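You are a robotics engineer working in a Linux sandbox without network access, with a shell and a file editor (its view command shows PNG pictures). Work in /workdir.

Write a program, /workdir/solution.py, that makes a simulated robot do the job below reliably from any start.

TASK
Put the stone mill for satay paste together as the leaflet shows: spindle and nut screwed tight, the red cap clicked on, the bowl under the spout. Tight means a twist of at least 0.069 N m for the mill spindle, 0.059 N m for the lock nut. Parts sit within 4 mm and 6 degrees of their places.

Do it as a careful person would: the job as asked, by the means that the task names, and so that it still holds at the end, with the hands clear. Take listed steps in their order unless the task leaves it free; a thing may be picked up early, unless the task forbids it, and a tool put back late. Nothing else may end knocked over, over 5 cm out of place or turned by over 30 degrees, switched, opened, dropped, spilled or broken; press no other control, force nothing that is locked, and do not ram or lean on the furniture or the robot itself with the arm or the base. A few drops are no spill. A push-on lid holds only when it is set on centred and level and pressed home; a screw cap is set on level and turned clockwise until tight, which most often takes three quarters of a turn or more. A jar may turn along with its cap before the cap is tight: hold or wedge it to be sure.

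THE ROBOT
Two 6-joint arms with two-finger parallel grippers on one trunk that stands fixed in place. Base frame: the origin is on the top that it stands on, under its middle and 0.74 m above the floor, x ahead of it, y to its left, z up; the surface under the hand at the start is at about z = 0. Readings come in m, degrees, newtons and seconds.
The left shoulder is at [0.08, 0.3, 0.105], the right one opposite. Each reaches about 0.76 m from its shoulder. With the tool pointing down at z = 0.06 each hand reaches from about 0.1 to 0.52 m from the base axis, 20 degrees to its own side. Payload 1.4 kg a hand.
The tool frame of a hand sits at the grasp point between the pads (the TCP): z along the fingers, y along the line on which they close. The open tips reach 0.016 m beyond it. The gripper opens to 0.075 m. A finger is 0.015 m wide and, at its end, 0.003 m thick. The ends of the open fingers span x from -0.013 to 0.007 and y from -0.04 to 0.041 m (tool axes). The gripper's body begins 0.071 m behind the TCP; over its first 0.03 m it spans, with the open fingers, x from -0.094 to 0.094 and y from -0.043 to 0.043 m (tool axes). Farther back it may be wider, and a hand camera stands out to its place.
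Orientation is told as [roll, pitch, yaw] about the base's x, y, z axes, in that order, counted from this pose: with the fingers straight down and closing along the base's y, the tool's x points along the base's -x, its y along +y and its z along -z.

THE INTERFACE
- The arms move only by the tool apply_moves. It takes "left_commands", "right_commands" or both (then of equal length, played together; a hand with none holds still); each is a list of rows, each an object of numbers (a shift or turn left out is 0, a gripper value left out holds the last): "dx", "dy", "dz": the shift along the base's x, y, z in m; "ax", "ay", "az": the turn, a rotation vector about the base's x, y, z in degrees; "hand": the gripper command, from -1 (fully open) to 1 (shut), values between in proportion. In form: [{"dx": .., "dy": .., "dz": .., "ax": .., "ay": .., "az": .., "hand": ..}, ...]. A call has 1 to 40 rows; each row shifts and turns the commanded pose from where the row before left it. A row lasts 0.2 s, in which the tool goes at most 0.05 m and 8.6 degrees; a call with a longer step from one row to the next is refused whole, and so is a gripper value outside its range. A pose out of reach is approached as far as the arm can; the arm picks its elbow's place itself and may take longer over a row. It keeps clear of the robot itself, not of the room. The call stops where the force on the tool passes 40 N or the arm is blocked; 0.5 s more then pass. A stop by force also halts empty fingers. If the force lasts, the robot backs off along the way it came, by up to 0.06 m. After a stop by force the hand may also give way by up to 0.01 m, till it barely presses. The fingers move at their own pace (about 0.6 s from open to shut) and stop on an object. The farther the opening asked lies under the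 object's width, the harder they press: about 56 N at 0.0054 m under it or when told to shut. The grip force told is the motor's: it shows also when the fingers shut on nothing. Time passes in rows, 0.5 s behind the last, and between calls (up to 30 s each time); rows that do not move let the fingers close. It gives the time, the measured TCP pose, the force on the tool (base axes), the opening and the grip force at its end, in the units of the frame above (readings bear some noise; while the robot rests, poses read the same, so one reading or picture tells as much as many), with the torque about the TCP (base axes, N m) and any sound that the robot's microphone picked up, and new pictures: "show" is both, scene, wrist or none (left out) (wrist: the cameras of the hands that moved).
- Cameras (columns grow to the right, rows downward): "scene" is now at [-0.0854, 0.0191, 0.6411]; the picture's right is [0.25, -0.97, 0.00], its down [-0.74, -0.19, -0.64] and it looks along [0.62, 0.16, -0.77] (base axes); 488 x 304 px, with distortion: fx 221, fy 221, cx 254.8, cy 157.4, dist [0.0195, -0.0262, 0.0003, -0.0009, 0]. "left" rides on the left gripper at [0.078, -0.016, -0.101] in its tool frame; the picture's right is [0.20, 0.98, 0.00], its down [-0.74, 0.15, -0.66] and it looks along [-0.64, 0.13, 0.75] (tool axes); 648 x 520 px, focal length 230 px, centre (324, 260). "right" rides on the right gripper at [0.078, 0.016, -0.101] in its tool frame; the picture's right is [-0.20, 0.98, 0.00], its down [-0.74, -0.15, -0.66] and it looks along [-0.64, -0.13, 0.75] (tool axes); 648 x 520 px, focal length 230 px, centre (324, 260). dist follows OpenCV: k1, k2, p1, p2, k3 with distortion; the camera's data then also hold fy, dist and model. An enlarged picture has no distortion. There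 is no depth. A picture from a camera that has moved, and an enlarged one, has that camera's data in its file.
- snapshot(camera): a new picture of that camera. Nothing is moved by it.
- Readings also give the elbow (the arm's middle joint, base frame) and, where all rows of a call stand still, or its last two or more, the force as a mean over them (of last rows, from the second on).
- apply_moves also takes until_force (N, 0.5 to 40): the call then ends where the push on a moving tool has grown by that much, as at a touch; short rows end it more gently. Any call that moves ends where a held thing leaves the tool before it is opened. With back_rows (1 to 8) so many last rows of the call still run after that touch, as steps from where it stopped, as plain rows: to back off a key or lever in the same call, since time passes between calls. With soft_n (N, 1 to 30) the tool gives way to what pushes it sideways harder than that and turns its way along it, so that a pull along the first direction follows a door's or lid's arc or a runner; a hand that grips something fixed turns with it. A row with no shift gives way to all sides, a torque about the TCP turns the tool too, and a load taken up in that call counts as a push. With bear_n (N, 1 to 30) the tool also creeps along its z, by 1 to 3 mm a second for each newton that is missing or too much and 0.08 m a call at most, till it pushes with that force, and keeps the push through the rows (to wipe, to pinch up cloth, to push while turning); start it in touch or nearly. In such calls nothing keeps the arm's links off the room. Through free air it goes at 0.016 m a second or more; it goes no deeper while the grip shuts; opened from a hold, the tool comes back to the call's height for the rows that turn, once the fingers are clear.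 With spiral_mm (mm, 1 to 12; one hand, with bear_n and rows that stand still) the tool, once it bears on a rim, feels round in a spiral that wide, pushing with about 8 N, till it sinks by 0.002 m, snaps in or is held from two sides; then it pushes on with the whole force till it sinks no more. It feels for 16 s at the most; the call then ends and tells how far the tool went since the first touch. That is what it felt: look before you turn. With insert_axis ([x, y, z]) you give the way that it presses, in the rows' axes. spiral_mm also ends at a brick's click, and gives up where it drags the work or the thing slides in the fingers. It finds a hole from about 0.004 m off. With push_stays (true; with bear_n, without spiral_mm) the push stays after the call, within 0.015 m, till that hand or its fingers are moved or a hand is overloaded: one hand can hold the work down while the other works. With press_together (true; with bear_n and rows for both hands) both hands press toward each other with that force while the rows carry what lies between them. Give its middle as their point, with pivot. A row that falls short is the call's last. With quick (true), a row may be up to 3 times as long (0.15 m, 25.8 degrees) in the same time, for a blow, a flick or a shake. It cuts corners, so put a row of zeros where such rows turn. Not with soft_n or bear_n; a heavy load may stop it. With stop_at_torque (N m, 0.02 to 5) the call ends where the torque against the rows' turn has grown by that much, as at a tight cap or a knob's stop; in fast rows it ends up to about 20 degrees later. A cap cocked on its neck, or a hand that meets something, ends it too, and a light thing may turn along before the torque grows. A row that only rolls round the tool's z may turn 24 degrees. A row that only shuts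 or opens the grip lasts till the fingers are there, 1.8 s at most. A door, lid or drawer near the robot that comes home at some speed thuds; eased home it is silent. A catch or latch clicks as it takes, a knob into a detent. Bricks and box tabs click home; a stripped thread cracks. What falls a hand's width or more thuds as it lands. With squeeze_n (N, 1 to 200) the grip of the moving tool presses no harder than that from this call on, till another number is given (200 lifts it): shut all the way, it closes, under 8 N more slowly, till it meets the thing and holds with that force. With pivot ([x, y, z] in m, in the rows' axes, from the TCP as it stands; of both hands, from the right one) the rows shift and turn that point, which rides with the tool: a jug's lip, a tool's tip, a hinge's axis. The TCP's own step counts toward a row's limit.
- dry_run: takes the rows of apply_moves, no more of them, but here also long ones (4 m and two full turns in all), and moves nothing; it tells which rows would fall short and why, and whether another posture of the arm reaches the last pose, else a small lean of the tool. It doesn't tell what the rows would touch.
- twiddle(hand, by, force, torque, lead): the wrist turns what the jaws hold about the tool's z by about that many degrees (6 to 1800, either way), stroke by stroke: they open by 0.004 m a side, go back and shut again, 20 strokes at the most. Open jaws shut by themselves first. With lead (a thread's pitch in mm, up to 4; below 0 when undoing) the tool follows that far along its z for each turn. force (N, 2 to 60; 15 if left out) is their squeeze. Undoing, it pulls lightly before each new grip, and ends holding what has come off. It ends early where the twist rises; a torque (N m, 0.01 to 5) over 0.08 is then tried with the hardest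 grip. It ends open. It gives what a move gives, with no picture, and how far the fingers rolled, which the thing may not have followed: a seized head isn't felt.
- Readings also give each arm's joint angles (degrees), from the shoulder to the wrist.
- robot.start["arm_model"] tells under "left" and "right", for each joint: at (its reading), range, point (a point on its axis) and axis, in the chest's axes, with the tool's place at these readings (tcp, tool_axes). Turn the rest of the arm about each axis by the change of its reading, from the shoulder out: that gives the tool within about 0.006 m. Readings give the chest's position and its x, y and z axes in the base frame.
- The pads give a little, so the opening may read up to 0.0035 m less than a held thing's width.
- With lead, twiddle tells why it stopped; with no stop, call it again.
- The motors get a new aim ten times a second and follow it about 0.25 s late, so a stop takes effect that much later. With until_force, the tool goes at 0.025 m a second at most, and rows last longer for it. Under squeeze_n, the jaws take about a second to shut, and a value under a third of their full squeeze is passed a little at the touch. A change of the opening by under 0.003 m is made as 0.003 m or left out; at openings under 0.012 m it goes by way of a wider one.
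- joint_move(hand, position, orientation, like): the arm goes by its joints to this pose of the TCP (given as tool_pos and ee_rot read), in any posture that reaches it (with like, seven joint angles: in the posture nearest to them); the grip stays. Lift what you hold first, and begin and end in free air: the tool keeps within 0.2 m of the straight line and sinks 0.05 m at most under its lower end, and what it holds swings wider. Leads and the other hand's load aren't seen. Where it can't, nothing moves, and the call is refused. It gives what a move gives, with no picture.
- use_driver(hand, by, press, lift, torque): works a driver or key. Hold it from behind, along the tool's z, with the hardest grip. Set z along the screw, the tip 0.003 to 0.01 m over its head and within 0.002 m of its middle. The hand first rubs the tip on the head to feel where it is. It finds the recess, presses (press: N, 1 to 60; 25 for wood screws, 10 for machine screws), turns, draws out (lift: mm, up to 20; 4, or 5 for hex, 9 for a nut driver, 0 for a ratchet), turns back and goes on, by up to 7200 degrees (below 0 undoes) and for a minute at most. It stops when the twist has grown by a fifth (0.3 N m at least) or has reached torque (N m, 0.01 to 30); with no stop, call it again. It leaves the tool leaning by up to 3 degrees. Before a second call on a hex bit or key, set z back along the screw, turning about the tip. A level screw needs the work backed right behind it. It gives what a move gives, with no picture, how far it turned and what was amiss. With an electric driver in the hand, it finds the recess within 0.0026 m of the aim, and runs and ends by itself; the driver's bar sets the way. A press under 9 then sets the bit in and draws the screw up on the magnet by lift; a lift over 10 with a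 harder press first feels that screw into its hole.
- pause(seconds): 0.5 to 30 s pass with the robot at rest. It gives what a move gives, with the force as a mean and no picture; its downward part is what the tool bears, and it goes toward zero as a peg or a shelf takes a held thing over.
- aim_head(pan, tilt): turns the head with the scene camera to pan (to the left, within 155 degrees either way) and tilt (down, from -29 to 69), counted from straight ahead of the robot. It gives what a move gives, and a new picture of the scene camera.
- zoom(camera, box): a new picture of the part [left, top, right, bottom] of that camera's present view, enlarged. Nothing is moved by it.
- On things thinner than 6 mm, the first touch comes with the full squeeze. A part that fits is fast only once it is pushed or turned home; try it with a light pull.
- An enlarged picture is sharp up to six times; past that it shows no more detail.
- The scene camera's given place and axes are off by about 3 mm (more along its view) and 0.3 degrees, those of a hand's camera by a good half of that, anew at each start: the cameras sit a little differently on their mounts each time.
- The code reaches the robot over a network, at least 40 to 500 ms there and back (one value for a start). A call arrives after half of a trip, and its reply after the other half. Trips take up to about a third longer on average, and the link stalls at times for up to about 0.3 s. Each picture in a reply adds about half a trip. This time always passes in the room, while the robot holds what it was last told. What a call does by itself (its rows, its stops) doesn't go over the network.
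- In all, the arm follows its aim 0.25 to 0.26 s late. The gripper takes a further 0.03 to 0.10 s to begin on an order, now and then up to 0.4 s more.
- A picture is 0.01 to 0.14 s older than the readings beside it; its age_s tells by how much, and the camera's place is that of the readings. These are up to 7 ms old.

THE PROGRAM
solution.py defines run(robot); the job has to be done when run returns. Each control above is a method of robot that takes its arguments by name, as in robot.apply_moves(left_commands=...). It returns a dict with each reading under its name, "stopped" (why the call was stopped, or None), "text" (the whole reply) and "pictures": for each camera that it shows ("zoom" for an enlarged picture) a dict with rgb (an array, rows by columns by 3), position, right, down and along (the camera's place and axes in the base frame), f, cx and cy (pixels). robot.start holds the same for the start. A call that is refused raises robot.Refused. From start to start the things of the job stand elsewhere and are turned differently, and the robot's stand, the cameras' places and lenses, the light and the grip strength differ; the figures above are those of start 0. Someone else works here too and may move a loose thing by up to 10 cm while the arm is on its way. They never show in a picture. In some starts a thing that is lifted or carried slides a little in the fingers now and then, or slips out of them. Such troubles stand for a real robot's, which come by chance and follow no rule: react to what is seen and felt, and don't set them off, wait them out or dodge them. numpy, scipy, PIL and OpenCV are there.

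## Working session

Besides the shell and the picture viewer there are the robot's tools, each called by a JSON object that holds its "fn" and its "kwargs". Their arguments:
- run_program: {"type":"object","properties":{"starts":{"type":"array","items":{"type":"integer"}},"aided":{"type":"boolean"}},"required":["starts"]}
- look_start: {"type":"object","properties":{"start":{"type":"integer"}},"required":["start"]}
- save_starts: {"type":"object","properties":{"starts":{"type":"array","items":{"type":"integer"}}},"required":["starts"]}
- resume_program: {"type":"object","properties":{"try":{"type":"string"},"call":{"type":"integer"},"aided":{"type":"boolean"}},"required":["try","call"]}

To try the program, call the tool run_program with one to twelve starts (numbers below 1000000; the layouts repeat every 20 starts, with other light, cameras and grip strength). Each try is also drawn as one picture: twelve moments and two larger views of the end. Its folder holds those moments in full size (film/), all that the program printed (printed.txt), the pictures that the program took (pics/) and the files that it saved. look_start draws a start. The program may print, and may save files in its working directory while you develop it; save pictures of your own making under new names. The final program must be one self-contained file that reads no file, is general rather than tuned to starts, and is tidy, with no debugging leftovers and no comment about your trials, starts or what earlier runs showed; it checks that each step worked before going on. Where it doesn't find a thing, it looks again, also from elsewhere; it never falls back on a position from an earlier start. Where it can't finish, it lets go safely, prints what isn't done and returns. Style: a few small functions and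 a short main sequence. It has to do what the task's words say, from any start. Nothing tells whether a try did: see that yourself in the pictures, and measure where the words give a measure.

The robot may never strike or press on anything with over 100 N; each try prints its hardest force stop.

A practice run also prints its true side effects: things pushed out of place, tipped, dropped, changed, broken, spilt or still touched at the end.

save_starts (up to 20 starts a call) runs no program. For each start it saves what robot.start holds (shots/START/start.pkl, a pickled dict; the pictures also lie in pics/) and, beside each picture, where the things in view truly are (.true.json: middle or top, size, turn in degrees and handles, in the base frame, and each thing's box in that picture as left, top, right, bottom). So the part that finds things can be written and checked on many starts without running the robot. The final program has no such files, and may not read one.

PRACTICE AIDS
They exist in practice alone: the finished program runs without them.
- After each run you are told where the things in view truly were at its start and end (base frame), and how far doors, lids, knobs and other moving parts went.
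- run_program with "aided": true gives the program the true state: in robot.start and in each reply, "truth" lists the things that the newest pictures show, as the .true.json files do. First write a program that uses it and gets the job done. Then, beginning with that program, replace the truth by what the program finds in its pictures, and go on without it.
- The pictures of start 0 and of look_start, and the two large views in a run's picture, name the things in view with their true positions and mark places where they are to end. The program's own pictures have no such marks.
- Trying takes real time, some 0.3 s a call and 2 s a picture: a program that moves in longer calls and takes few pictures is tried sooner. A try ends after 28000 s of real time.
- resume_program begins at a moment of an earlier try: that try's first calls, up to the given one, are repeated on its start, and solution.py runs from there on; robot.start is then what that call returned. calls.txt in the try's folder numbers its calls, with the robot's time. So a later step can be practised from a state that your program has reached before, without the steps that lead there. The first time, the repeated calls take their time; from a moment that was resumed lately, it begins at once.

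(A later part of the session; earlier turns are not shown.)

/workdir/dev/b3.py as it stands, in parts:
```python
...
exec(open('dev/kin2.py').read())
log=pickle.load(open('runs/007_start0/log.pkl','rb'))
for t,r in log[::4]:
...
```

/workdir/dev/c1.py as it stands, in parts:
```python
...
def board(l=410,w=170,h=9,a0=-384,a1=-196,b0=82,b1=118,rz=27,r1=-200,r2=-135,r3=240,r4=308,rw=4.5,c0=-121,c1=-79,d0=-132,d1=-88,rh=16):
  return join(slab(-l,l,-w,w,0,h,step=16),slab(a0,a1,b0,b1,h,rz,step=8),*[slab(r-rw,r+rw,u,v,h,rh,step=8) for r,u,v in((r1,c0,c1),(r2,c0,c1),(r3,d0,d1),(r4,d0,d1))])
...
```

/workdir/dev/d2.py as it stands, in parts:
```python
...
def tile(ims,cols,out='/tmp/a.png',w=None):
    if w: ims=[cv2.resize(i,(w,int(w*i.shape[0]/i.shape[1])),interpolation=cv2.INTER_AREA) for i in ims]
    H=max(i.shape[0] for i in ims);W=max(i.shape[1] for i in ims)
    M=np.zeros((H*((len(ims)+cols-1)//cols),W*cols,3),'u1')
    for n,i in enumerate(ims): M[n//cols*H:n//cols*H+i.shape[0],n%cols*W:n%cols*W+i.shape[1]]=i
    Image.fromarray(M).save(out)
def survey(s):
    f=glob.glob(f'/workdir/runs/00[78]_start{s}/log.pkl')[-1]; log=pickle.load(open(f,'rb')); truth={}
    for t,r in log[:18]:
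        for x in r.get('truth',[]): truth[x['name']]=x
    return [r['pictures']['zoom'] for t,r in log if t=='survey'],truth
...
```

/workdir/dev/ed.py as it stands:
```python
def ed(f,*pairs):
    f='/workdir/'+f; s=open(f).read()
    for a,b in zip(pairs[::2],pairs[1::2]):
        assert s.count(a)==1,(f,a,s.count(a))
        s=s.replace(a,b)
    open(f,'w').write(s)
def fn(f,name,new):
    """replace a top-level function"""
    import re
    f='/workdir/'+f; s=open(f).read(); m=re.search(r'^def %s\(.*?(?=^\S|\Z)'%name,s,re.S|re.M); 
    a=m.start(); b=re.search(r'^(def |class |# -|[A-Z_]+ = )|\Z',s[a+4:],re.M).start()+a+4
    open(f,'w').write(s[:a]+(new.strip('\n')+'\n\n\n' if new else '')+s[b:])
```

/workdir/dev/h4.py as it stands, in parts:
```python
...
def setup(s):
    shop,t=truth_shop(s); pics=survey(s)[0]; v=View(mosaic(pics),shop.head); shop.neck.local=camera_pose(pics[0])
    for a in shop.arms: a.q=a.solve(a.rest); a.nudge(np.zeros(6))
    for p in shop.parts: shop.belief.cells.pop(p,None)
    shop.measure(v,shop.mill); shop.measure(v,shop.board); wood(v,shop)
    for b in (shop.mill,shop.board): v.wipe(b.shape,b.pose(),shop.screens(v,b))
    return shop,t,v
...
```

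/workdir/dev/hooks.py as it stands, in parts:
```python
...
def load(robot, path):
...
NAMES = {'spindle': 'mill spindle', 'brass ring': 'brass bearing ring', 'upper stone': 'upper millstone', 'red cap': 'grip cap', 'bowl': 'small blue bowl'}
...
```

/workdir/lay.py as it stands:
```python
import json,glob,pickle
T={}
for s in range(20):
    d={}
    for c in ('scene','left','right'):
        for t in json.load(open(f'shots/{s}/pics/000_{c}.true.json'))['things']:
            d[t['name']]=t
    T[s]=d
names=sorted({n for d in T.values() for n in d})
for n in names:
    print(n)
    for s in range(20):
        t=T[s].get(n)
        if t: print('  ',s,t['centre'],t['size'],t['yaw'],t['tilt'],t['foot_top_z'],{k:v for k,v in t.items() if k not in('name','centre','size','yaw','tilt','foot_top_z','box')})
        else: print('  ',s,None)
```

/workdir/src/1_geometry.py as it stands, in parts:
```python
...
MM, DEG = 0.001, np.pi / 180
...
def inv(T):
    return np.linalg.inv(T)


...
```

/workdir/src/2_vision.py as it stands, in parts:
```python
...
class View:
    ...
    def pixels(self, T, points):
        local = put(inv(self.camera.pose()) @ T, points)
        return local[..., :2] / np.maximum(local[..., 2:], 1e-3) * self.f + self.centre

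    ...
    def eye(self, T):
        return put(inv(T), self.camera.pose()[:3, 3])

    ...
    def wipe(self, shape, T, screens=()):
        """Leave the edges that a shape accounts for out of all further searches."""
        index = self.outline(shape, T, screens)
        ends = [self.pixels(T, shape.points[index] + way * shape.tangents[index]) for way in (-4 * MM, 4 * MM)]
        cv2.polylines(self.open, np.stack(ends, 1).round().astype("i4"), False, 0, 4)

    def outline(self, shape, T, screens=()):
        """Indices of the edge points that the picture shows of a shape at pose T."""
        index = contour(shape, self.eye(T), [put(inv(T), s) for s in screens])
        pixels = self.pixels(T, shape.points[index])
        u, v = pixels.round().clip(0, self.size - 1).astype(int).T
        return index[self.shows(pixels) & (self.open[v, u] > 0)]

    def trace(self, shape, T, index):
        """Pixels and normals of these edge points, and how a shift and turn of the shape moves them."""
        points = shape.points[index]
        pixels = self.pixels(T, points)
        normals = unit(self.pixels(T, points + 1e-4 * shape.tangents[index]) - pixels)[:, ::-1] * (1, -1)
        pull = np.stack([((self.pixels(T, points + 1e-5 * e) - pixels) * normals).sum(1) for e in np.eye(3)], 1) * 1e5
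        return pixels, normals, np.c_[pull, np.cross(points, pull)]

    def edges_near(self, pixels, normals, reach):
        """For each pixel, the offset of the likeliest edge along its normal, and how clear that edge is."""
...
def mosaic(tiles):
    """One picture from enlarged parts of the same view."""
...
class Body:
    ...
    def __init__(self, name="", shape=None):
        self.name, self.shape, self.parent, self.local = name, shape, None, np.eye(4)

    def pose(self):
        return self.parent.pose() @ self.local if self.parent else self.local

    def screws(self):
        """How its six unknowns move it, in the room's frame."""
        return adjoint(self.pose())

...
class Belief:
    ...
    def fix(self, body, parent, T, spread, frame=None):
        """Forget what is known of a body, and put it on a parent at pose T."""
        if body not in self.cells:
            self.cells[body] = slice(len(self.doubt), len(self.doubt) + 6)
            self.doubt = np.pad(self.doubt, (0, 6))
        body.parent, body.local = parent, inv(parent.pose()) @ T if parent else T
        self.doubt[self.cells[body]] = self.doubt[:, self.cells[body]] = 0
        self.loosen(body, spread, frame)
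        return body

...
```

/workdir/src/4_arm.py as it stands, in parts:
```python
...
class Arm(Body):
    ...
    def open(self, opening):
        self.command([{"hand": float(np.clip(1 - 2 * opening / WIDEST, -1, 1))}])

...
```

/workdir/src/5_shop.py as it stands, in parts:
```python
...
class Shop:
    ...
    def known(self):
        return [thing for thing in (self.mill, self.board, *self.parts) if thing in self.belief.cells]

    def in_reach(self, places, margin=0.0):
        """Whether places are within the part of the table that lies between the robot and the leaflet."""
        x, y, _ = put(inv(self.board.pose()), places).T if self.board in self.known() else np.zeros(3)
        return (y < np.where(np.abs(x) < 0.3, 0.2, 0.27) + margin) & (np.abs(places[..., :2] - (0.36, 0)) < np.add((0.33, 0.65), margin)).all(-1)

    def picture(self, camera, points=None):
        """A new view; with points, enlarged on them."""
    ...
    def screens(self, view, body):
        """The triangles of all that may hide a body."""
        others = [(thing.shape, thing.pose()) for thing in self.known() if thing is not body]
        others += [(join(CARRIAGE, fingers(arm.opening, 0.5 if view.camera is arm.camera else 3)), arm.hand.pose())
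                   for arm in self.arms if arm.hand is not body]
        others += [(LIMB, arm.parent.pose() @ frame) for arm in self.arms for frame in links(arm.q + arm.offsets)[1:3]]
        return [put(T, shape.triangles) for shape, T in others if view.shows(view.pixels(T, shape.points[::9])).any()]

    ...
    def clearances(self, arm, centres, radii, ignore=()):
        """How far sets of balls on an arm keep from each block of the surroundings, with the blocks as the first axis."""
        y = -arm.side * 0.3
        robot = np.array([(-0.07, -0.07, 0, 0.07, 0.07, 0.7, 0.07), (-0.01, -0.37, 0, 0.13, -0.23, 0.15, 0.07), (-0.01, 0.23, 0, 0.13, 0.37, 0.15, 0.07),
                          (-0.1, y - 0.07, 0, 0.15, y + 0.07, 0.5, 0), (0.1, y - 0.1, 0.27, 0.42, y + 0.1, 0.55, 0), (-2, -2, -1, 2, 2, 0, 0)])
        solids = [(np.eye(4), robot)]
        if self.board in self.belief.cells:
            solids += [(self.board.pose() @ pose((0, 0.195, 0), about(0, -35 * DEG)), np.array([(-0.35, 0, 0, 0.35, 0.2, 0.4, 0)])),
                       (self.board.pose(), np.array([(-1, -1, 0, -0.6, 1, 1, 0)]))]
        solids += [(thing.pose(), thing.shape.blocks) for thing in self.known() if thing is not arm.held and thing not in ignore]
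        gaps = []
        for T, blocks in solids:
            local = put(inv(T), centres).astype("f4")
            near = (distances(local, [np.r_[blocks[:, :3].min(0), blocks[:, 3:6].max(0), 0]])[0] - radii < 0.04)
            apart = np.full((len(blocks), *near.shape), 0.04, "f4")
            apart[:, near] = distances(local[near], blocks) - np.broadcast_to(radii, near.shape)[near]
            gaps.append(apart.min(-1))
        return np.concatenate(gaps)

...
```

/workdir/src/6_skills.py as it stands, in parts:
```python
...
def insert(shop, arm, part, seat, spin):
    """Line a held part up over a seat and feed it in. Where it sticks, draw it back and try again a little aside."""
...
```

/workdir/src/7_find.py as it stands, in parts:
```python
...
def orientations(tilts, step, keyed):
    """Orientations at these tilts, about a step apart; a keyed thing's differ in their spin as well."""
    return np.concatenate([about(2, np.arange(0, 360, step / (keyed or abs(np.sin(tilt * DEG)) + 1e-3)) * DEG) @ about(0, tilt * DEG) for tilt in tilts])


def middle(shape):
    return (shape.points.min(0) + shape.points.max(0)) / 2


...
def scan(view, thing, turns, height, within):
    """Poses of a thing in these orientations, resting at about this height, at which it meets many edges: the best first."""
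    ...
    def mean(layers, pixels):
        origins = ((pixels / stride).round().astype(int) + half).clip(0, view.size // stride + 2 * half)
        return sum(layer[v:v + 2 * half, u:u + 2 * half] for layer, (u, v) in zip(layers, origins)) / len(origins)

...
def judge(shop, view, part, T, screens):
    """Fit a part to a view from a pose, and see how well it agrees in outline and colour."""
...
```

```bash
cd /workdir; cat dev/off.py dev/d2.py dev/h5.py dev/h6.py; cat dev/ed.py; python3 lay.py | head -40; ls runs shots | head -80
```

```text
from d2 import *
exec(open('/workdir/dev/hooks.py').read().split('def run(')[0].replace('Belief.measure = measure_logged',''))
import time
def say(*a): pass
class Still:
    def __init__(s,start): s.start=start
def truth_shop(s):
    """a shop with the parts of layout s at their true places (tilts ignored)"""
    start=pickle.load(open(f'/workdir/shots/{s}/start.pkl','rb')); shop=Shop(Still(start)); t=survey(s)[1]; Z=about(2,-90*DEG)
    shop.belief.fix(shop.mill,None,pose(np.array(t['stone mill base']['centre'])+[0,.045,.045],Z),np.ones(6))
    shop.belief.fix(shop.board,None,pose((*t['stone mill board']['centre'][:2],0),Z),np.ones(6))
    for p in shop.parts:
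        x=t.get(NAMES.get(p.name,p.name))
        if x: shop.belief.fix(p,None,pose((*x['centre'][:2],x['centre'][2]-p.height/2),about(2,x['yaw']*DEG))@pose((-.045*(p.name=='crank arm'),0,0)),np.ones(6))
    return shop,t
def seated(shop,p): shop.belief.fix(p,p.seat.host,p.seat.pose(),np.ones(6))
def tape(run):
    f=open(f'/workdir/runs/{run}/tape.pkl','rb'); s=pickle.load(f); L=[]
    while 1:
        try: L.append(pickle.load(f))
        except EOFError: return s,L
def observations(run):
    s,L=tape(run); f=open(f'/workdir/runs/{run}/obs.pkl','rb'); O=[]
    while 1:
        try: n,name,sc,T,scr,C=pickle.load(f)
        except EOFError: return O
        p=list(L[n-1][2]['pictures'].values())[0]; O.append(dict(n=n,name=name,score=sc,T=C@T,screens=[put(C,x) for x in scr],pic=p,C=C,cam=L[n-1][1].get('camera')))
def OV(o): return View(o['pic'],fixed(o['C']))
def state(run,tag):
    return load(Still(None),f'/workdir/runs/{run}/state_{tag}.pkl')[0]
import glob,pickle,sys
from PIL import Image
for _f in sorted(glob.glob('/workdir/src/[1-9]_*.py')): exec(compile(open(_f).read(),_f,'exec'))
np.set_printoptions(precision=2,suppress=True,linewidth=200)
def fixed(T):
    b=Body(); b.local=T; return b
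def V(p): return View(p,fixed(camera_pose(p)))
def D(*s): return np.diag((np.array(s)*UNITS)**2)
def overlay(view,items,k=1,screens=(),text=None,gamma=.7,dot=1):
    im=cv2.resize((255*(view.rgb/255)**gamma).astype('u1'),None,fx=k,fy=k,interpolation=cv2.INTER_CUBIC)
    for n,(shape,T) in enumerate(items):
        for u in view.pixels(T,shape.points[view.outline(shape,T,screens)]):
            cv2.circle(im,tuple(int(x) for x in np.round(((u+.5)*k-.5)*16)),int(dot*12),[(0,255,0),(0,255,255),(255,0,255),(255,255,0)][n%4],-1,cv2.LINE_AA,4)
    if view.camera.pose()[2,1]>0: im=im[::-1,::-1].copy()
    if text: cv2.putText(im,text,(4,16),0,.55,(255,255,0),1,cv2.LINE_AA)
    return im
def tile(ims,cols,out='/tmp/a.png',w=None):
    if w: ims=[cv2.resize(i,(w,int(w*i.shape[0]/i.shape[1])),interpolation=cv2.INTER_AREA) for i in ims]
    H=max(i.shape[0] for i in ims);W=max(i.shape[1] for i in ims)
    M=np.zeros((H*((len(ims)+cols-1)//cols),W*cols,3),'u1')
    for n,i in enumerate(ims): M[n//cols*H:n//cols*H+i.shape[0],n%cols*W:n%cols*W+i.shape[1]]=i
    Image.fromarray(M).save(out)
def survey(s):
    f=glob.glob(f'/workdir/runs/00[78]_start{s}/log.pkl')[-1]; log=pickle.load(open(f,'rb')); truth={}
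    for t,r in log[:18]:
        for x in r.get('truth',[]): truth[x['name']]=x
    return [r['pictures']['zoom'] for t,r in log if t=='survey'],truth
def defaults(make):
    import inspect
    return {k:p.default for k,p in inspect.signature(make).parameters.items() if p.default is not inspect._empty}
def bundle(make,par,free,cases,rounds=8,reach=8,pw=.3):
    """cases: [items=[(view,screens)],T,doubt]; shared named dimensions"""
    par=dict(par); p0=dict(par)
    for c in cases:
        if len(c)<4: c.append(c[1])
    for it in range(rounds):
        rr=max(2.5,reach*(1-it/(rounds-1))**1.5); sh=make(**par); Ds=[]
        for k in free:
            for e in (1e-4,-1e-4):
                s2=make(**{**par,k:par[k]+e})
                if s2.points.shape==sh.points.shape: break
            Ds.append((s2.points-sh.points)/e if s2.points.shape==sh.points.shape else 0*sh.points)
        H=np.eye(len(free))*pw; g=pw*np.array([p0[k]-par[k] for k in free]); sc=[]; back=[]
        for c in cases:
            items,T,sp,T0=c; rows=[]
            for v,scr in items:
                idx=v.outline(sh,T,scr)
                if len(idx)<3: continue
                px,n,A=v.trace(sh,T,idx); off,cl=v.edges_near(px,n,rr); w=cl/(1+(off/(rr*.6))**2)**2*min(1,60/len(idx))
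                rows.append(np.c_[A,np.stack([(d[idx]*A[:,:3]).sum(1) for d in Ds],1),off,w,cl*np.exp(-(off/1.5)**2)])
            R=np.vstack(rows); A,B,off,w=R[:,:6],R[:,6:-3],R[:,-3],R[:,-2]; sc.append(R[:,-1].mean()); K=inv(sp)
            Haa=(A.T*w)@A+K; Hab=(A.T*w)@B; ga=(A.T*w)@off+K@gap(T,T0)
            H+=(B.T*w)@B-Hab.T@np.linalg.solve(Haa,Hab); g+=(B.T*w)@off-Hab.T@np.linalg.solve(Haa,ga); back.append((Haa,Hab,ga))
        d=np.linalg.solve(H,g)
        for k,x in zip(free,d): par[k]+=x
        for c,(Haa,Hab,ga) in zip(cases,back): c[1]=moved(c[1],np.linalg.solve(Haa,ga-Hab@d))
    sd=np.sqrt(np.diag(np.linalg.inv(H)))
    print(', '.join('%s=%.2f(%.2f)'%(k,par[k],s) for k,s in zip(free,sd))); print('scores',np.array(sc)[:24])
    return par
from h4 import *
def crop(v,p,T,text,n=210):
    v.open[:]=1; px=v.pixels(T,p.shape.points); c=(px.min(0)+px.max(0))/2; r=np.ptp(px,axis=0).max()*.6+14; k=n/2/r
    im=cv2.warpAffine((255*(v.rgb/255)**.8).astype('u1'),np.array([[k,0,n/2-c[0]*k],[0,k,n/2-c[1]*k]]),(n,n),flags=cv2.INTER_CUBIC)
    for u in (v.pixels(T,p.shape.points[v.outline(p.shape,T)])-c)*k+n/2: cv2.circle(im,tuple(int(x*16) for x in u),10,(0,255,0),-1,cv2.LINE_AA,4)
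    cv2.putText(im,text,(3,14),0,.5,(255,255,0),1,cv2.LINE_AA); return im
if __name__=='__main__':
  ims=[]
  for a in sys.argv[1:]:
    s,*names=a.split(','); shop,t,v=setup(int(s))
    discover(shop,v,[p for p in shop.parts if p.name.split()[-1] in names])
    for n in names:
        p=[p for p in shop.parts if p.name.endswith(n)][0]
        if p in shop.known(): ims.append(crop(v,p,p.pose(),'%s %s %s'%(s,n,LOG[p.name])))
  tile(ims,6)
from h5 import *
ims=[]
for a in sys.argv[1:]:
    s,n=a.split(','); shop,t,v=setup(int(s)); p=[p for p in shop.parts if p.name.endswith(n)][0]; op=v.open.copy()
    m=spot(shop,v,p); 
    x=t[NAMES.get(p.name,p.name)]; T=pose(np.array(x['centre'])-middle(p.shape))
    ms=sorted([judge(shop,v,p,S,shop.screens(v,p)) for S in twins(shop,p,T)],key=first); b=ms[-1]
    sup=supported(shop,v,p,b.pose)
    print(a,'tint',v.tints(b.pose,skin(p.shape,v.eye(b.pose))).mean(0)-v.camera.wood,'sup',sup is not None,'tilt %.0f'%(np.arccos(b.pose[2,2])/DEG))
    if m.pose is not None: ims.append(crop(v,p,m.pose,'%s spot %.2f %.0f'%(a,m.score,m.weight)))
    ims.append(crop(v,p,b.pose,'true %.2f %.0f'%(b.score,b.weight)))
tile(ims,6)
def ed(f,*pairs):
    f='/workdir/'+f; s=open(f).read()
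    for a,b in zip(pairs[::2],pairs[1::2]):
        assert s.count(a)==1,(f,a,s.count(a))
        s=s.replace(a,b)
    open(f,'w').write(s)
def fn(f,name,new):
    """replace a top-level function"""
    import re
    f='/workdir/'+f; s=open(f).read(); m=re.search(r'^def %s\(.*?(?=^\S|\Z)'%name,s,re.S|re.M); 
    a=m.start(); b=re.search(r'^(def |class |# -|[A-Z_]+ = )|\Z',s[a+4:],re.M).start()+a+4
    open(f,'w').write(s[:a]+(new.strip('\n')+'\n\n\n' if new else '')+s[b:])
brass bearing ring
   0 [0.274, 0.185, 0.019] [0.026, 0.026, 0.005] -90.0 0 [0.016, 0.021] {}
   1 [0.274, 0.285, 0.019] [0.026, 0.026, 0.005] -90.0 0 [0.016, 0.021] {}
   2 [0.224, 0.135, 0.019] [0.026, 0.026, 0.005] -90.0 0 [0.016, 0.021] {}
   3 [0.274, 0.235, 0.019] [0.026, 0.026, 0.005] -90.0 0 [0.016, 0.021] {}
   4 [0.274, 0.185, 0.019] [0.026, 0.026, 0.005] -90.0 0 [0.016, 0.021] {}
   5 [0.274, 0.185, 0.019] [0.026, 0.026, 0.005] -90.0 0 [0.016, 0.021] {}
   6 [0.274, 0.135, 0.019] [0.026, 0.026, 0.005] -90.0 0 [0.016, 0.021] {}
   7 [0.274, 0.285, 0.019] [0.026, 0.026, 0.005] -90.0 0 [0.016, 0.021] {}
   8 [0.274, 0.185, 0.019] [0.026, 0.026, 0.005] -90.0 0 [0.016, 0.021] {}
   9 [0.224, 0.135, 0.019] [0.026, 0.026, 0.005] -90.0 0 [0.016, 0.021] {}
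   10 [0.274, 0.185, 0.019] [0.026, 0.026, 0.005] -90.0 0 [0.016, 0.021] {}
   11 [0.274, 0.185, 0.019] [0.026, 0.026, 0.005] -90.0 0 [0.016, 0.021] {}
   12 [0.274, 0.235, 0.019] [0.026, 0.026, 0.005] -90.0 0 [0.016, 0.021] {}
   13 [0.274, 0.185, 0.019] [0.026, 0.026, 0.005] -90.0 0 [0.016, 0.021] {}
   14 [0.274, 0.135, 0.019] [0.026, 0.026, 0.005] -90.0 0 [0.016, 0.021] {}
   15 [0.224, 0.135, 0.019] [0.026, 0.026, 0.005] -90.0 0 [0.016, 0.021] {}
   16 [0.274, 0.185, 0.019] [0.026, 0.026, 0.005] -90.0 0 [0.016, 0.021] {}
   17 [0.274, 0.185, 0.019] [0.026, 0.026, 0.005] -90.0 0 [0.016, 0.021] {}
   18 [0.274, 0.235, 0.019] [0.026, 0.026, 0.005] -90.0 0 [0.016, 0.021] {}
   19 [0.274, 0.285, 0.019] [0.026, 0.026, 0.005] -90.0 0 [0.016, 0.021] {}
crank arm
   0 [0.223, -0.235, 0.046] [0.122, 0.028, 0.069] 95.0 17 [0.009, 0.083] {}
   1 [0.166, -0.191, 0.039] [0.122, 0.028, 0.069] -120.0 7 [0.0, 0.079] {}
   2 [0.253, -0.319, 0.046] [0.122, 0.028, 0.069] 91.0 19 [0.009, 0.083] {}
   3 [0.193, -0.226, 0.042] [0.122, 0.028, 0.069] 119.0 13 [-0.001, 0.085] {}
   4 [0.212, -0.199, 0.044] [0.122, 0.028, 0.069] -136.0 0 [0.009, 0.078] {}
   5 [0.17, -0.192, 0.039] [0.122, 0.028, 0.069] 119.0 8 [0.0, 0.079] {}
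   6 [0.273, -0.295, 0.051] [0.122, 0.028, 0.069] 95.0 7 [0.009, 0.092] {}
   7 [0.203, -0.177, 0.044] [0.122, 0.028, 0.069] -78.0 0 [0.009, 0.078] {}
   8 [0.193, -0.197, 0.042] [0.122, 0.028, 0.069] 151.0 8 [-0.001, 0.085] {}
   9 [0.16, 0.029, 0.045] [0.122, 0.028, 0.069] 40.0 8 [0.003, 0.087] {}
   10 [0.226, -0.275, 0.044] [0.122, 0.028, 0.069] -175.0 0 [0.009, 0.078] {}
   11 [0.233, -0.285, 0.048] [0.122, 0.028, 0.069] 126.0 5 [0.009, 0.088] {}
   12 [0.317, -0.204, 0.044] [0.122, 0.028, 0.069] 137.0 0 [0.009, 0.078] {}
   13 [0.28, -0.149, 0.044] [0.122, 0.028, 0.069] 77.0 0 [0.009, 0.078] {}
   14 [0.261, -0.286, 0.049] [0.122, 0.028, 0.069] 11.0 18 [0.008, 0.09] {}
   15 [0.197, -0.003, 0.044] [0.122, 0.028, 0.069] -23.0 0 [0.009, 0.078] {}
   16 [0.275, -0.257, 0.051] [0.122, 0.028, 0.069] 81.0 0 [0.016, 0.085] {}
   17 [0.244, -0.205, 0.046] [0.122, 0.028, 0.069] 60.0 16 [0.009, 0.083] {}
runs:
002_start0
003_start0
004_start0
005_start0
006_start15
006_start17
006_start4
006_start8
007_start0
007_start1
007_start2
007_start3
007_start4
007_start5
007_start6
007_start7
007_start8
007_start9
008_start10
008_start11
008_start12
008_start13
008_start14
008_start15
008_start16
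008_start17
008_start18
008_start19
008_start5
008_start7
009_start12
010_start12
011_start12
012_start12
013_start12
014_start12
015_start12
016_start12
017_start12
018_start1
018_start10
018_start11
018_start12
018_start14
018_start16
018_start3
018_start5
018_start7
018_start9
019_start16
020_start1
020_start10
020_start11
020_start12
020_start14
020_start19
020_start3
020_start5
020_start7
020_start9

shots:
0
1
10
11
12
13
14
15
16
17
18
19
2
3
4
5
6Traceback (most recent call last):
  File "/workdir/lay.py", line 14, in <module>
    if t: print('  ',s,t['centre'],t['size'],t['yaw'],t['tilt'],t['foot_top_z'],{k:v for k,v in t.items() if k not in('name','centre','size','yaw','tilt','foot_top_z','box')})
          ~~~~~^^^^^^^^^^^^^^^^^^^^^^^^^^^^^^^^^^^^^^^^^^^^^^^^^^^^^^^^^^^^^^^^^^^^^^^^^^^^^^^^^^^^^^^^^^^^^^^^^^^^^^^^^^^^^^^^^^^^^^^^^^^^^^^^^^^^^^^^^^^^^^^^^^^^^^^^^^^^^^^^
BrokenPipeError: [Errno 32] Broken pipe
```

View /workdir/start0/pics/000_scene.png

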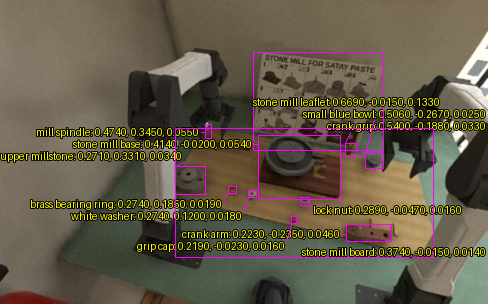

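```bash
cd /workdir; cat > /tmp/x.py <<'E'
import sys; sys.path.insert(0,'dev')
from off import *
ims=[]
for s in (0,17):
    pics,t=survey(s); m=mosaic(pics); print(m['rgb'].shape,m['f'],len(pics),[p['rgb'].shape for p in pics][:2]); ims.append(m['rgb'])
tile(ims,1,w=1300)
import collections
R=collections.defaultdict(list)
for s in range(20):
    for k,x in survey(s)[1].items(): R[k].append(x['centre'])
for k,v in R.items(): v=np.array(v); print(k,len(v),v.min(0)*1e3,v.max(0)*1e3)
E
python3 /tmp/x.py; cat runs/007_start0/printed.txt | head; ls runs/007_start0 runs/020_start1 | head -40; ls dev
```

```text
(829, 1870, 3) 957.7 10 [(308, 488, 3), (308, 488, 3)]
(833, 1871, 3) 958.3 10 [(308, 488, 3), (308, 488, 3)]
brass bearing ring 20 [224. 135.  19.] [274. 285.  19.]
upper millstone 20 [224. 256.  30.] [498. 442.  34.]
crank arm 20 [ 160. -319.   35.] [317.  29.  51.]
drive peg 20 [300.  83.   7.] [542. 491.  36.]
white washer 20 [224.  70.  18.] [274. 220.  18.]
crank grip 20 [ 311. -372.   25.] [563. -24.  33.]
small blue bowl 20 [ 308. -440.   25.] [ 530. -161.   25.]
mill spindle 20 [424. 295.  55.] [474. 445.  55.]
lock nut 20 [ 123. -212.    7.] [324. 257.  16.]
grip cap 20 [  87. -155.    7.] [276.  71.  16.]
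stone mill base 20 [364. -70.  54.] [414.  80.  54.]
stone mill board 20 [324. -65.  14.] [374.  85.  14.]
stone mill leaflet 20 [ 611. -122.  133.] [669.  90. 133.]
feed hopper 20 [186. 129.  30.] [557. 526.  39.]
fire extinguisher 3 [-199.  559.   20.] [-199.  609.   20.]
runs/007_start0:
calls.txt
film
film.png
log.pkl
pics
printed.txt
solution.py

runs/020_start1:
calls.txt
film
film.png
log.txt
obs.pkl
ov_0006.jpg
ov_0007.jpg
ov_0008.jpg
ov_0010.jpg
ov_0011.jpg
ov_0013.jpg
ov_0014.jpg
ov_0016.jpg
ov_0017.jpg
ov_0020.jpg
ov_0021.jpg
ov_0023.jpg
ov_0024.jpg
ov_0026.jpg
ov_0027.jpg
ov_0031.jpg
ov_0032.jpg
ov_0035.jpg
ov_0043.jpg
ov_0049.jpg
ov_0051.jpg
ov_0056.jpg
ov_0058.jpg
ov_0061.jpg
ov_0063.jpg
a1.py
a10.py
a11.py
a2.py
a3.py
a4.py
a5.py
a6.py
a7.py
a8.py
a9.py
b1.py
b2.py
b3.py
b4.py
b5.py
b6.py
b7.py
b8.py
b9.py
c1.py
c2.py
calib.pkl
d2.py
dbg.py
e1.py
e2.py
e3.py
e4.py
e5.py
e6.py
e7.py
ed.py
exp1.py
f1.py
f2.py
f3.py
f4.py
g1.py
g2.py
g3.py
geo.py
h1.py
h2.py
h3.py
h4.py
h5.py
h6.py
hooks.py
kin.py
kin2.py
mill0.py
off.py
src_v1
t1.py
t2.py
t3.py
t4.py
t5.py
t6.py
```

View /tmp/a.png

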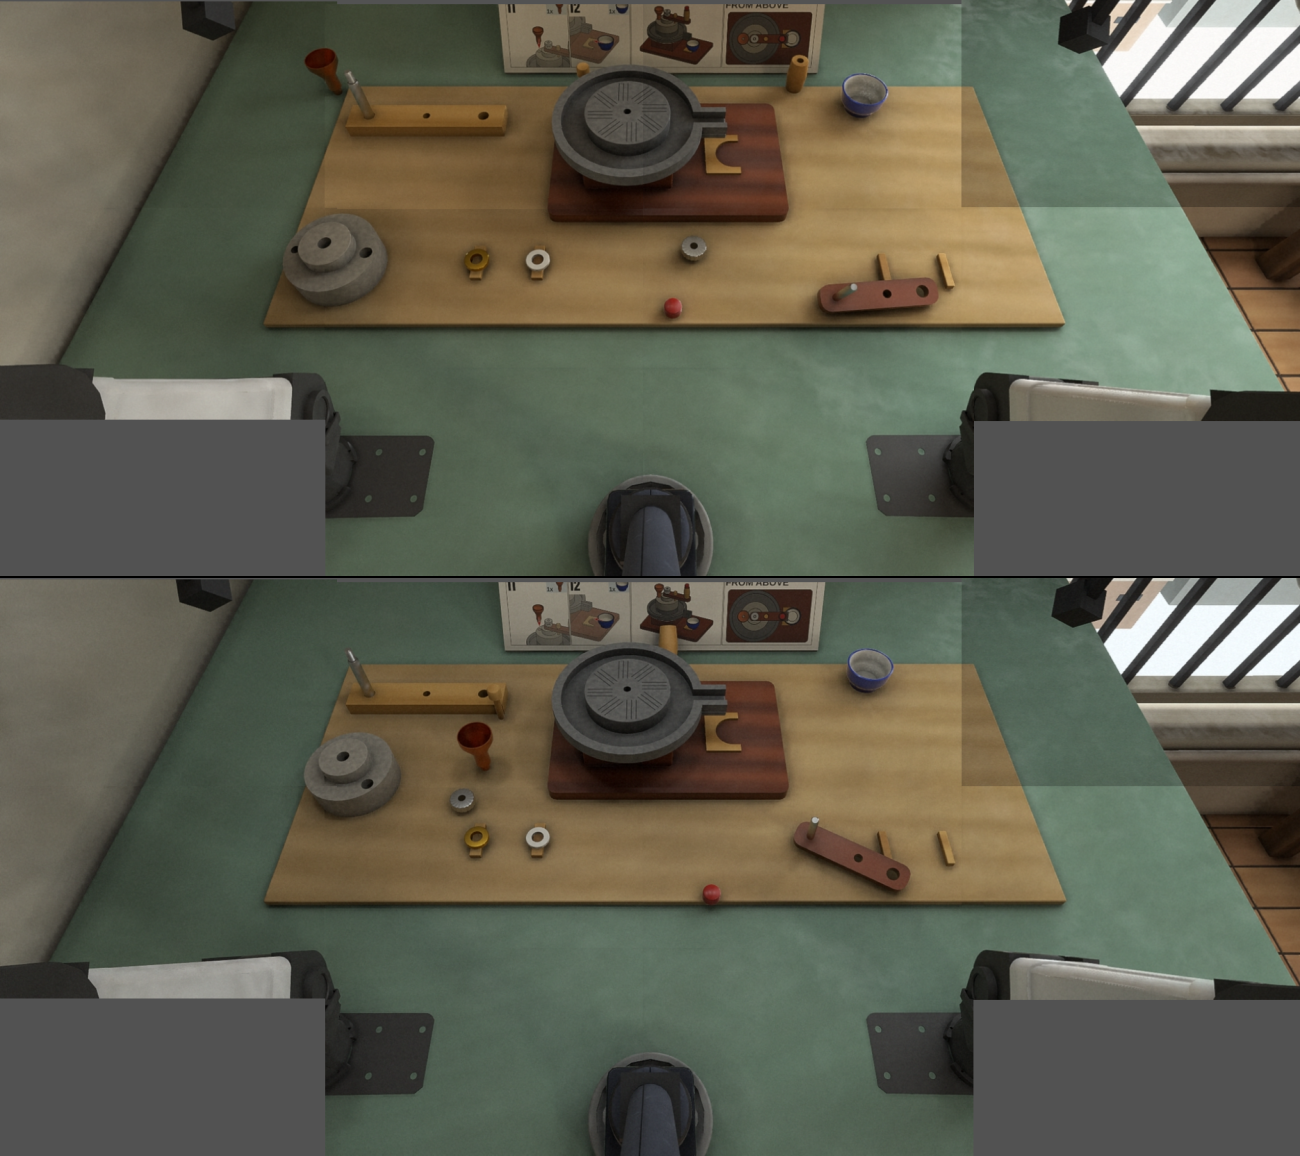

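```bash
cd /workdir; time python3 dev/h6.py 0,washer 7,washer 17,washer 15,nut 7,peg 19,peg
```

```text
0,washer tint [ 0.39 -0.13  0.24] sup True tilt 3
7,washer tint [ 0.34 -0.12  0.21] sup True tilt 2
17,washer tint [ 0.37 -0.13  0.24] sup True tilt 4
15,nut tint [ 0.03 -0.21  0.26] sup True tilt 93
7,peg tint [-0.39  0.08 -0.19] sup True tilt 0
19,peg tint [-0.33  0.08 -0.18] sup True tilt 1
real	0m47.106s
user	0m48.547s
sys	0m1.513s
```

View /tmp/a.png

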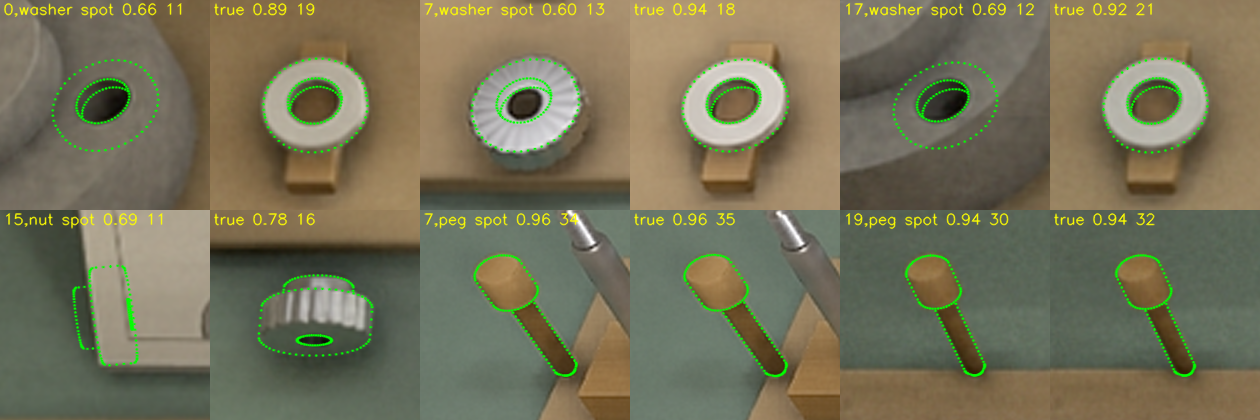

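```bash
cd /workdir; cat > dev/h7.py <<'E'
from h5 import *
for a in sys.argv[1:]:
    s,n=a.split(','); shop,t,v=setup(int(s)); p=[p for p in shop.parts if p.name.endswith(n)][0]
    x=t[NAMES.get(p.name,p.name)]; px=v.pixels(np.eye(4),np.array([x['centre']]))[0]
    turns=orientations(TILTS,20,False); t0=time.time(); S=scan(v,p,turns,7*MM,shop.in_reach); t1=time.time()
    d=[np.linalg.norm(v.pixels(T,middle(p.shape)[None])[0]-px) for T in S]; scr=shop.screens(v,p)
    print(a,len(S),'%.1fs'%(t1-t0),[(i,int(d[i]),int(np.arccos(S[i][2,2])/DEG),'%.2f %.0f'%judge(shop,v,p,S[i],scr)[1::-1]) for i in range(len(S)) if d[i]<14])
E
python3 dev/h7.py 0,washer 7,washer 17,washer 15,nut 3,nut 8,peg
```

```text
0,washer 189 5.5s [(1, 2, 0, '0.96 7'), (8, 2, 17, '0.92 7'), (10, 2, 72, '0.81 10'), (11, 4, 45, '0.89 10')]
7,washer 145 4.5s [(1, 3, 0, '0.99 6'), (4, 3, 45, '0.70 8'), (6, 5, 45, '0.81 9'), (13, 3, 72, '0.81 7')]
17,washer 177 4.9s [(0, 4, 0, '0.99 8'), (1, 2, 45, '0.83 11'), (2, 2, 45, '0.87 11'), (3, 4, 18, '0.93 7')]
15,nut 207 7.3s [(3, 11, 0, '0.43 4'), (29, 1, 72, '0.55 6'), (37, 5, 72, '0.46 3'), (42, 2, 72, '0.53 5'), (53, 12, 92, '0.33 -3'), (79, 11, 92, '0.47 3'), (80, 12, 72, '0.39 -0')]
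3,nut 212 7.0s [(13, 4, 0, '0.67 15'), (16, 2, 180, '0.44 -1'), (28, 0, 18, '0.56 7'), (29, 8, 45, '0.49 4')]
8,peg 72 2.1s [(0, 3, 92, '0.69 19'), (1, 3, 72, '0.66 16'), (2, 2, 72, '0.80 24')]
```

```bash
cd /workdir; cp -r src dev/src_v2; python3 - <<'E'
import sys; sys.path.insert(0,'dev')
from ed import *
ed('src/2_vision.py',
'''        index = self.outline(shape, T, screens)
        ends = [self.pixels(T, shape.points[index] + way * shape.tangents[index]) for way in (-4 * MM, 4 * MM)]
        cv2.polylines(self.open, np.stack(ends, 1).round().astype("i4"), False, 0, 4)
''','''        index = self.outline(shape, T, screens)
        for way in np.arange(-5, 5.1, 0.5) * MM if len(index) else ():
            pixels, normals, _ = self.trace(shape._replace(points=shape.points + way * shape.tangents), T, index)
            offset, clear = self.edges_near(pixels, normals, 2)
            for pixel in (pixels + offset[:, None] * normals)[clear > 0.3].round().astype(int).tolist():
                cv2.circle(self.open, pixel, 2, 0, -1)
''',
'''        self.name, self.shape, self.parent, self.local = name, shape, None, np.eye(4)
''','''        self.name, self.shape, self.parent, self.local, self.placed = name, shape, None, np.eye(4), False
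''',
'''        body.parent, body.local = parent, inv(parent.pose()) @ T if parent else T
''','''        body.parent, body.local, body.placed = parent, inv(parent.pose()) @ T if parent else T, True
''',
'''    def screws(self):
        """How its six''','''    def forget(self):
        self.parent, self.local, self.placed = None, self.pose(), False

    def screws(self):
        """How its six''')
fn('src/2_vision.py','mosaic','''
def mosaic(whole, tiles):
    """One sharp picture from enlarged parts of a picture, each brought to its exposure."""
    f = tiles[0]["f"]
    boxes = np.array([(np.outer((0, 1), tile["rgb"].shape[1::-1]) - (tile["cx"], tile["cy"])) * f / tile["f"] for tile in tiles])
    centre, size = -boxes[:, 0].min(0), np.ptp(boxes, axis=(0, 1)).astype(int)

    def spread(picture):
        scale = f / picture["f"]
        warp = np.c_[scale * np.eye(2), centre - scale * np.array((picture["cx"], picture["cy"])) + (scale - 1) / 2]
        return cv2.warpAffine(picture["rgb"].astype("f4"), warp, size, borderValue=[np.nan] * 3)

    rgb = np.nan_to_num(spread(whole))
    for tile in map(spread, tiles):
        inside = np.isfinite(tile[..., 0])
        rgb[inside] = tile[inside] * rgb[inside].mean(0) / tile[inside].mean(0)
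    return {"rgb": rgb.clip(0, 255).astype("u1"), "f": f, "cx": centre[0], "cy": centre[1]}
''')
ed('src/5_shop.py','if thing in self.belief.cells]','if thing.placed]','if self.board in self.known() else','if self.board.placed else','if self.board in self.belief.cells:','if self.board.placed:')
E
cat > /tmp/x.py <<'E'
import sys; sys.path.insert(0,'dev')
from off import *
log=pickle.load(open('runs/007_start0/log.pkl','rb')); print([(t,list(r.get('pictures',{}))) for t,r in log[:20]])
ims=[]
for s in (0,17):
    f=glob.glob(f'/workdir/runs/00[78]_start{s}/log.pkl')[-1]; log=pickle.load(open(f,'rb'))
    whole=[r['pictures']['scene'] for t,r in log if 'scene' in r.get('pictures',{})]
    pics,t=survey(s); w=min(whole,key=lambda p:np.abs(np.subtract(p['along'],pics[0]['along'])).sum()); t0=time.time(); m=mosaic(w,pics); print(time.time()-t0); ims.append(m['rgb'])
tile(ims,1,w=1000)
E
python3 /tmp/x.py
```

```text
[('start', ['scene', 'right', 'left']), ('', []), ('', []), ('', []), ('', []), ('scene', ['scene']), ('survey', ['zoom']), ('survey', ['zoom']), ('survey', ['zoom']), ('survey', ['zoom']), ('survey', ['zoom']), ('survey', ['zoom']), ('survey', ['zoom']), ('survey', ['zoom']), ('survey', ['zoom']), ('survey', ['zoom']), ('', []), ('calib left', ['left']), ('calib left', ['left']), ('calib left', ['left'])]
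0.4494452476501465
0.4271810054779053
```

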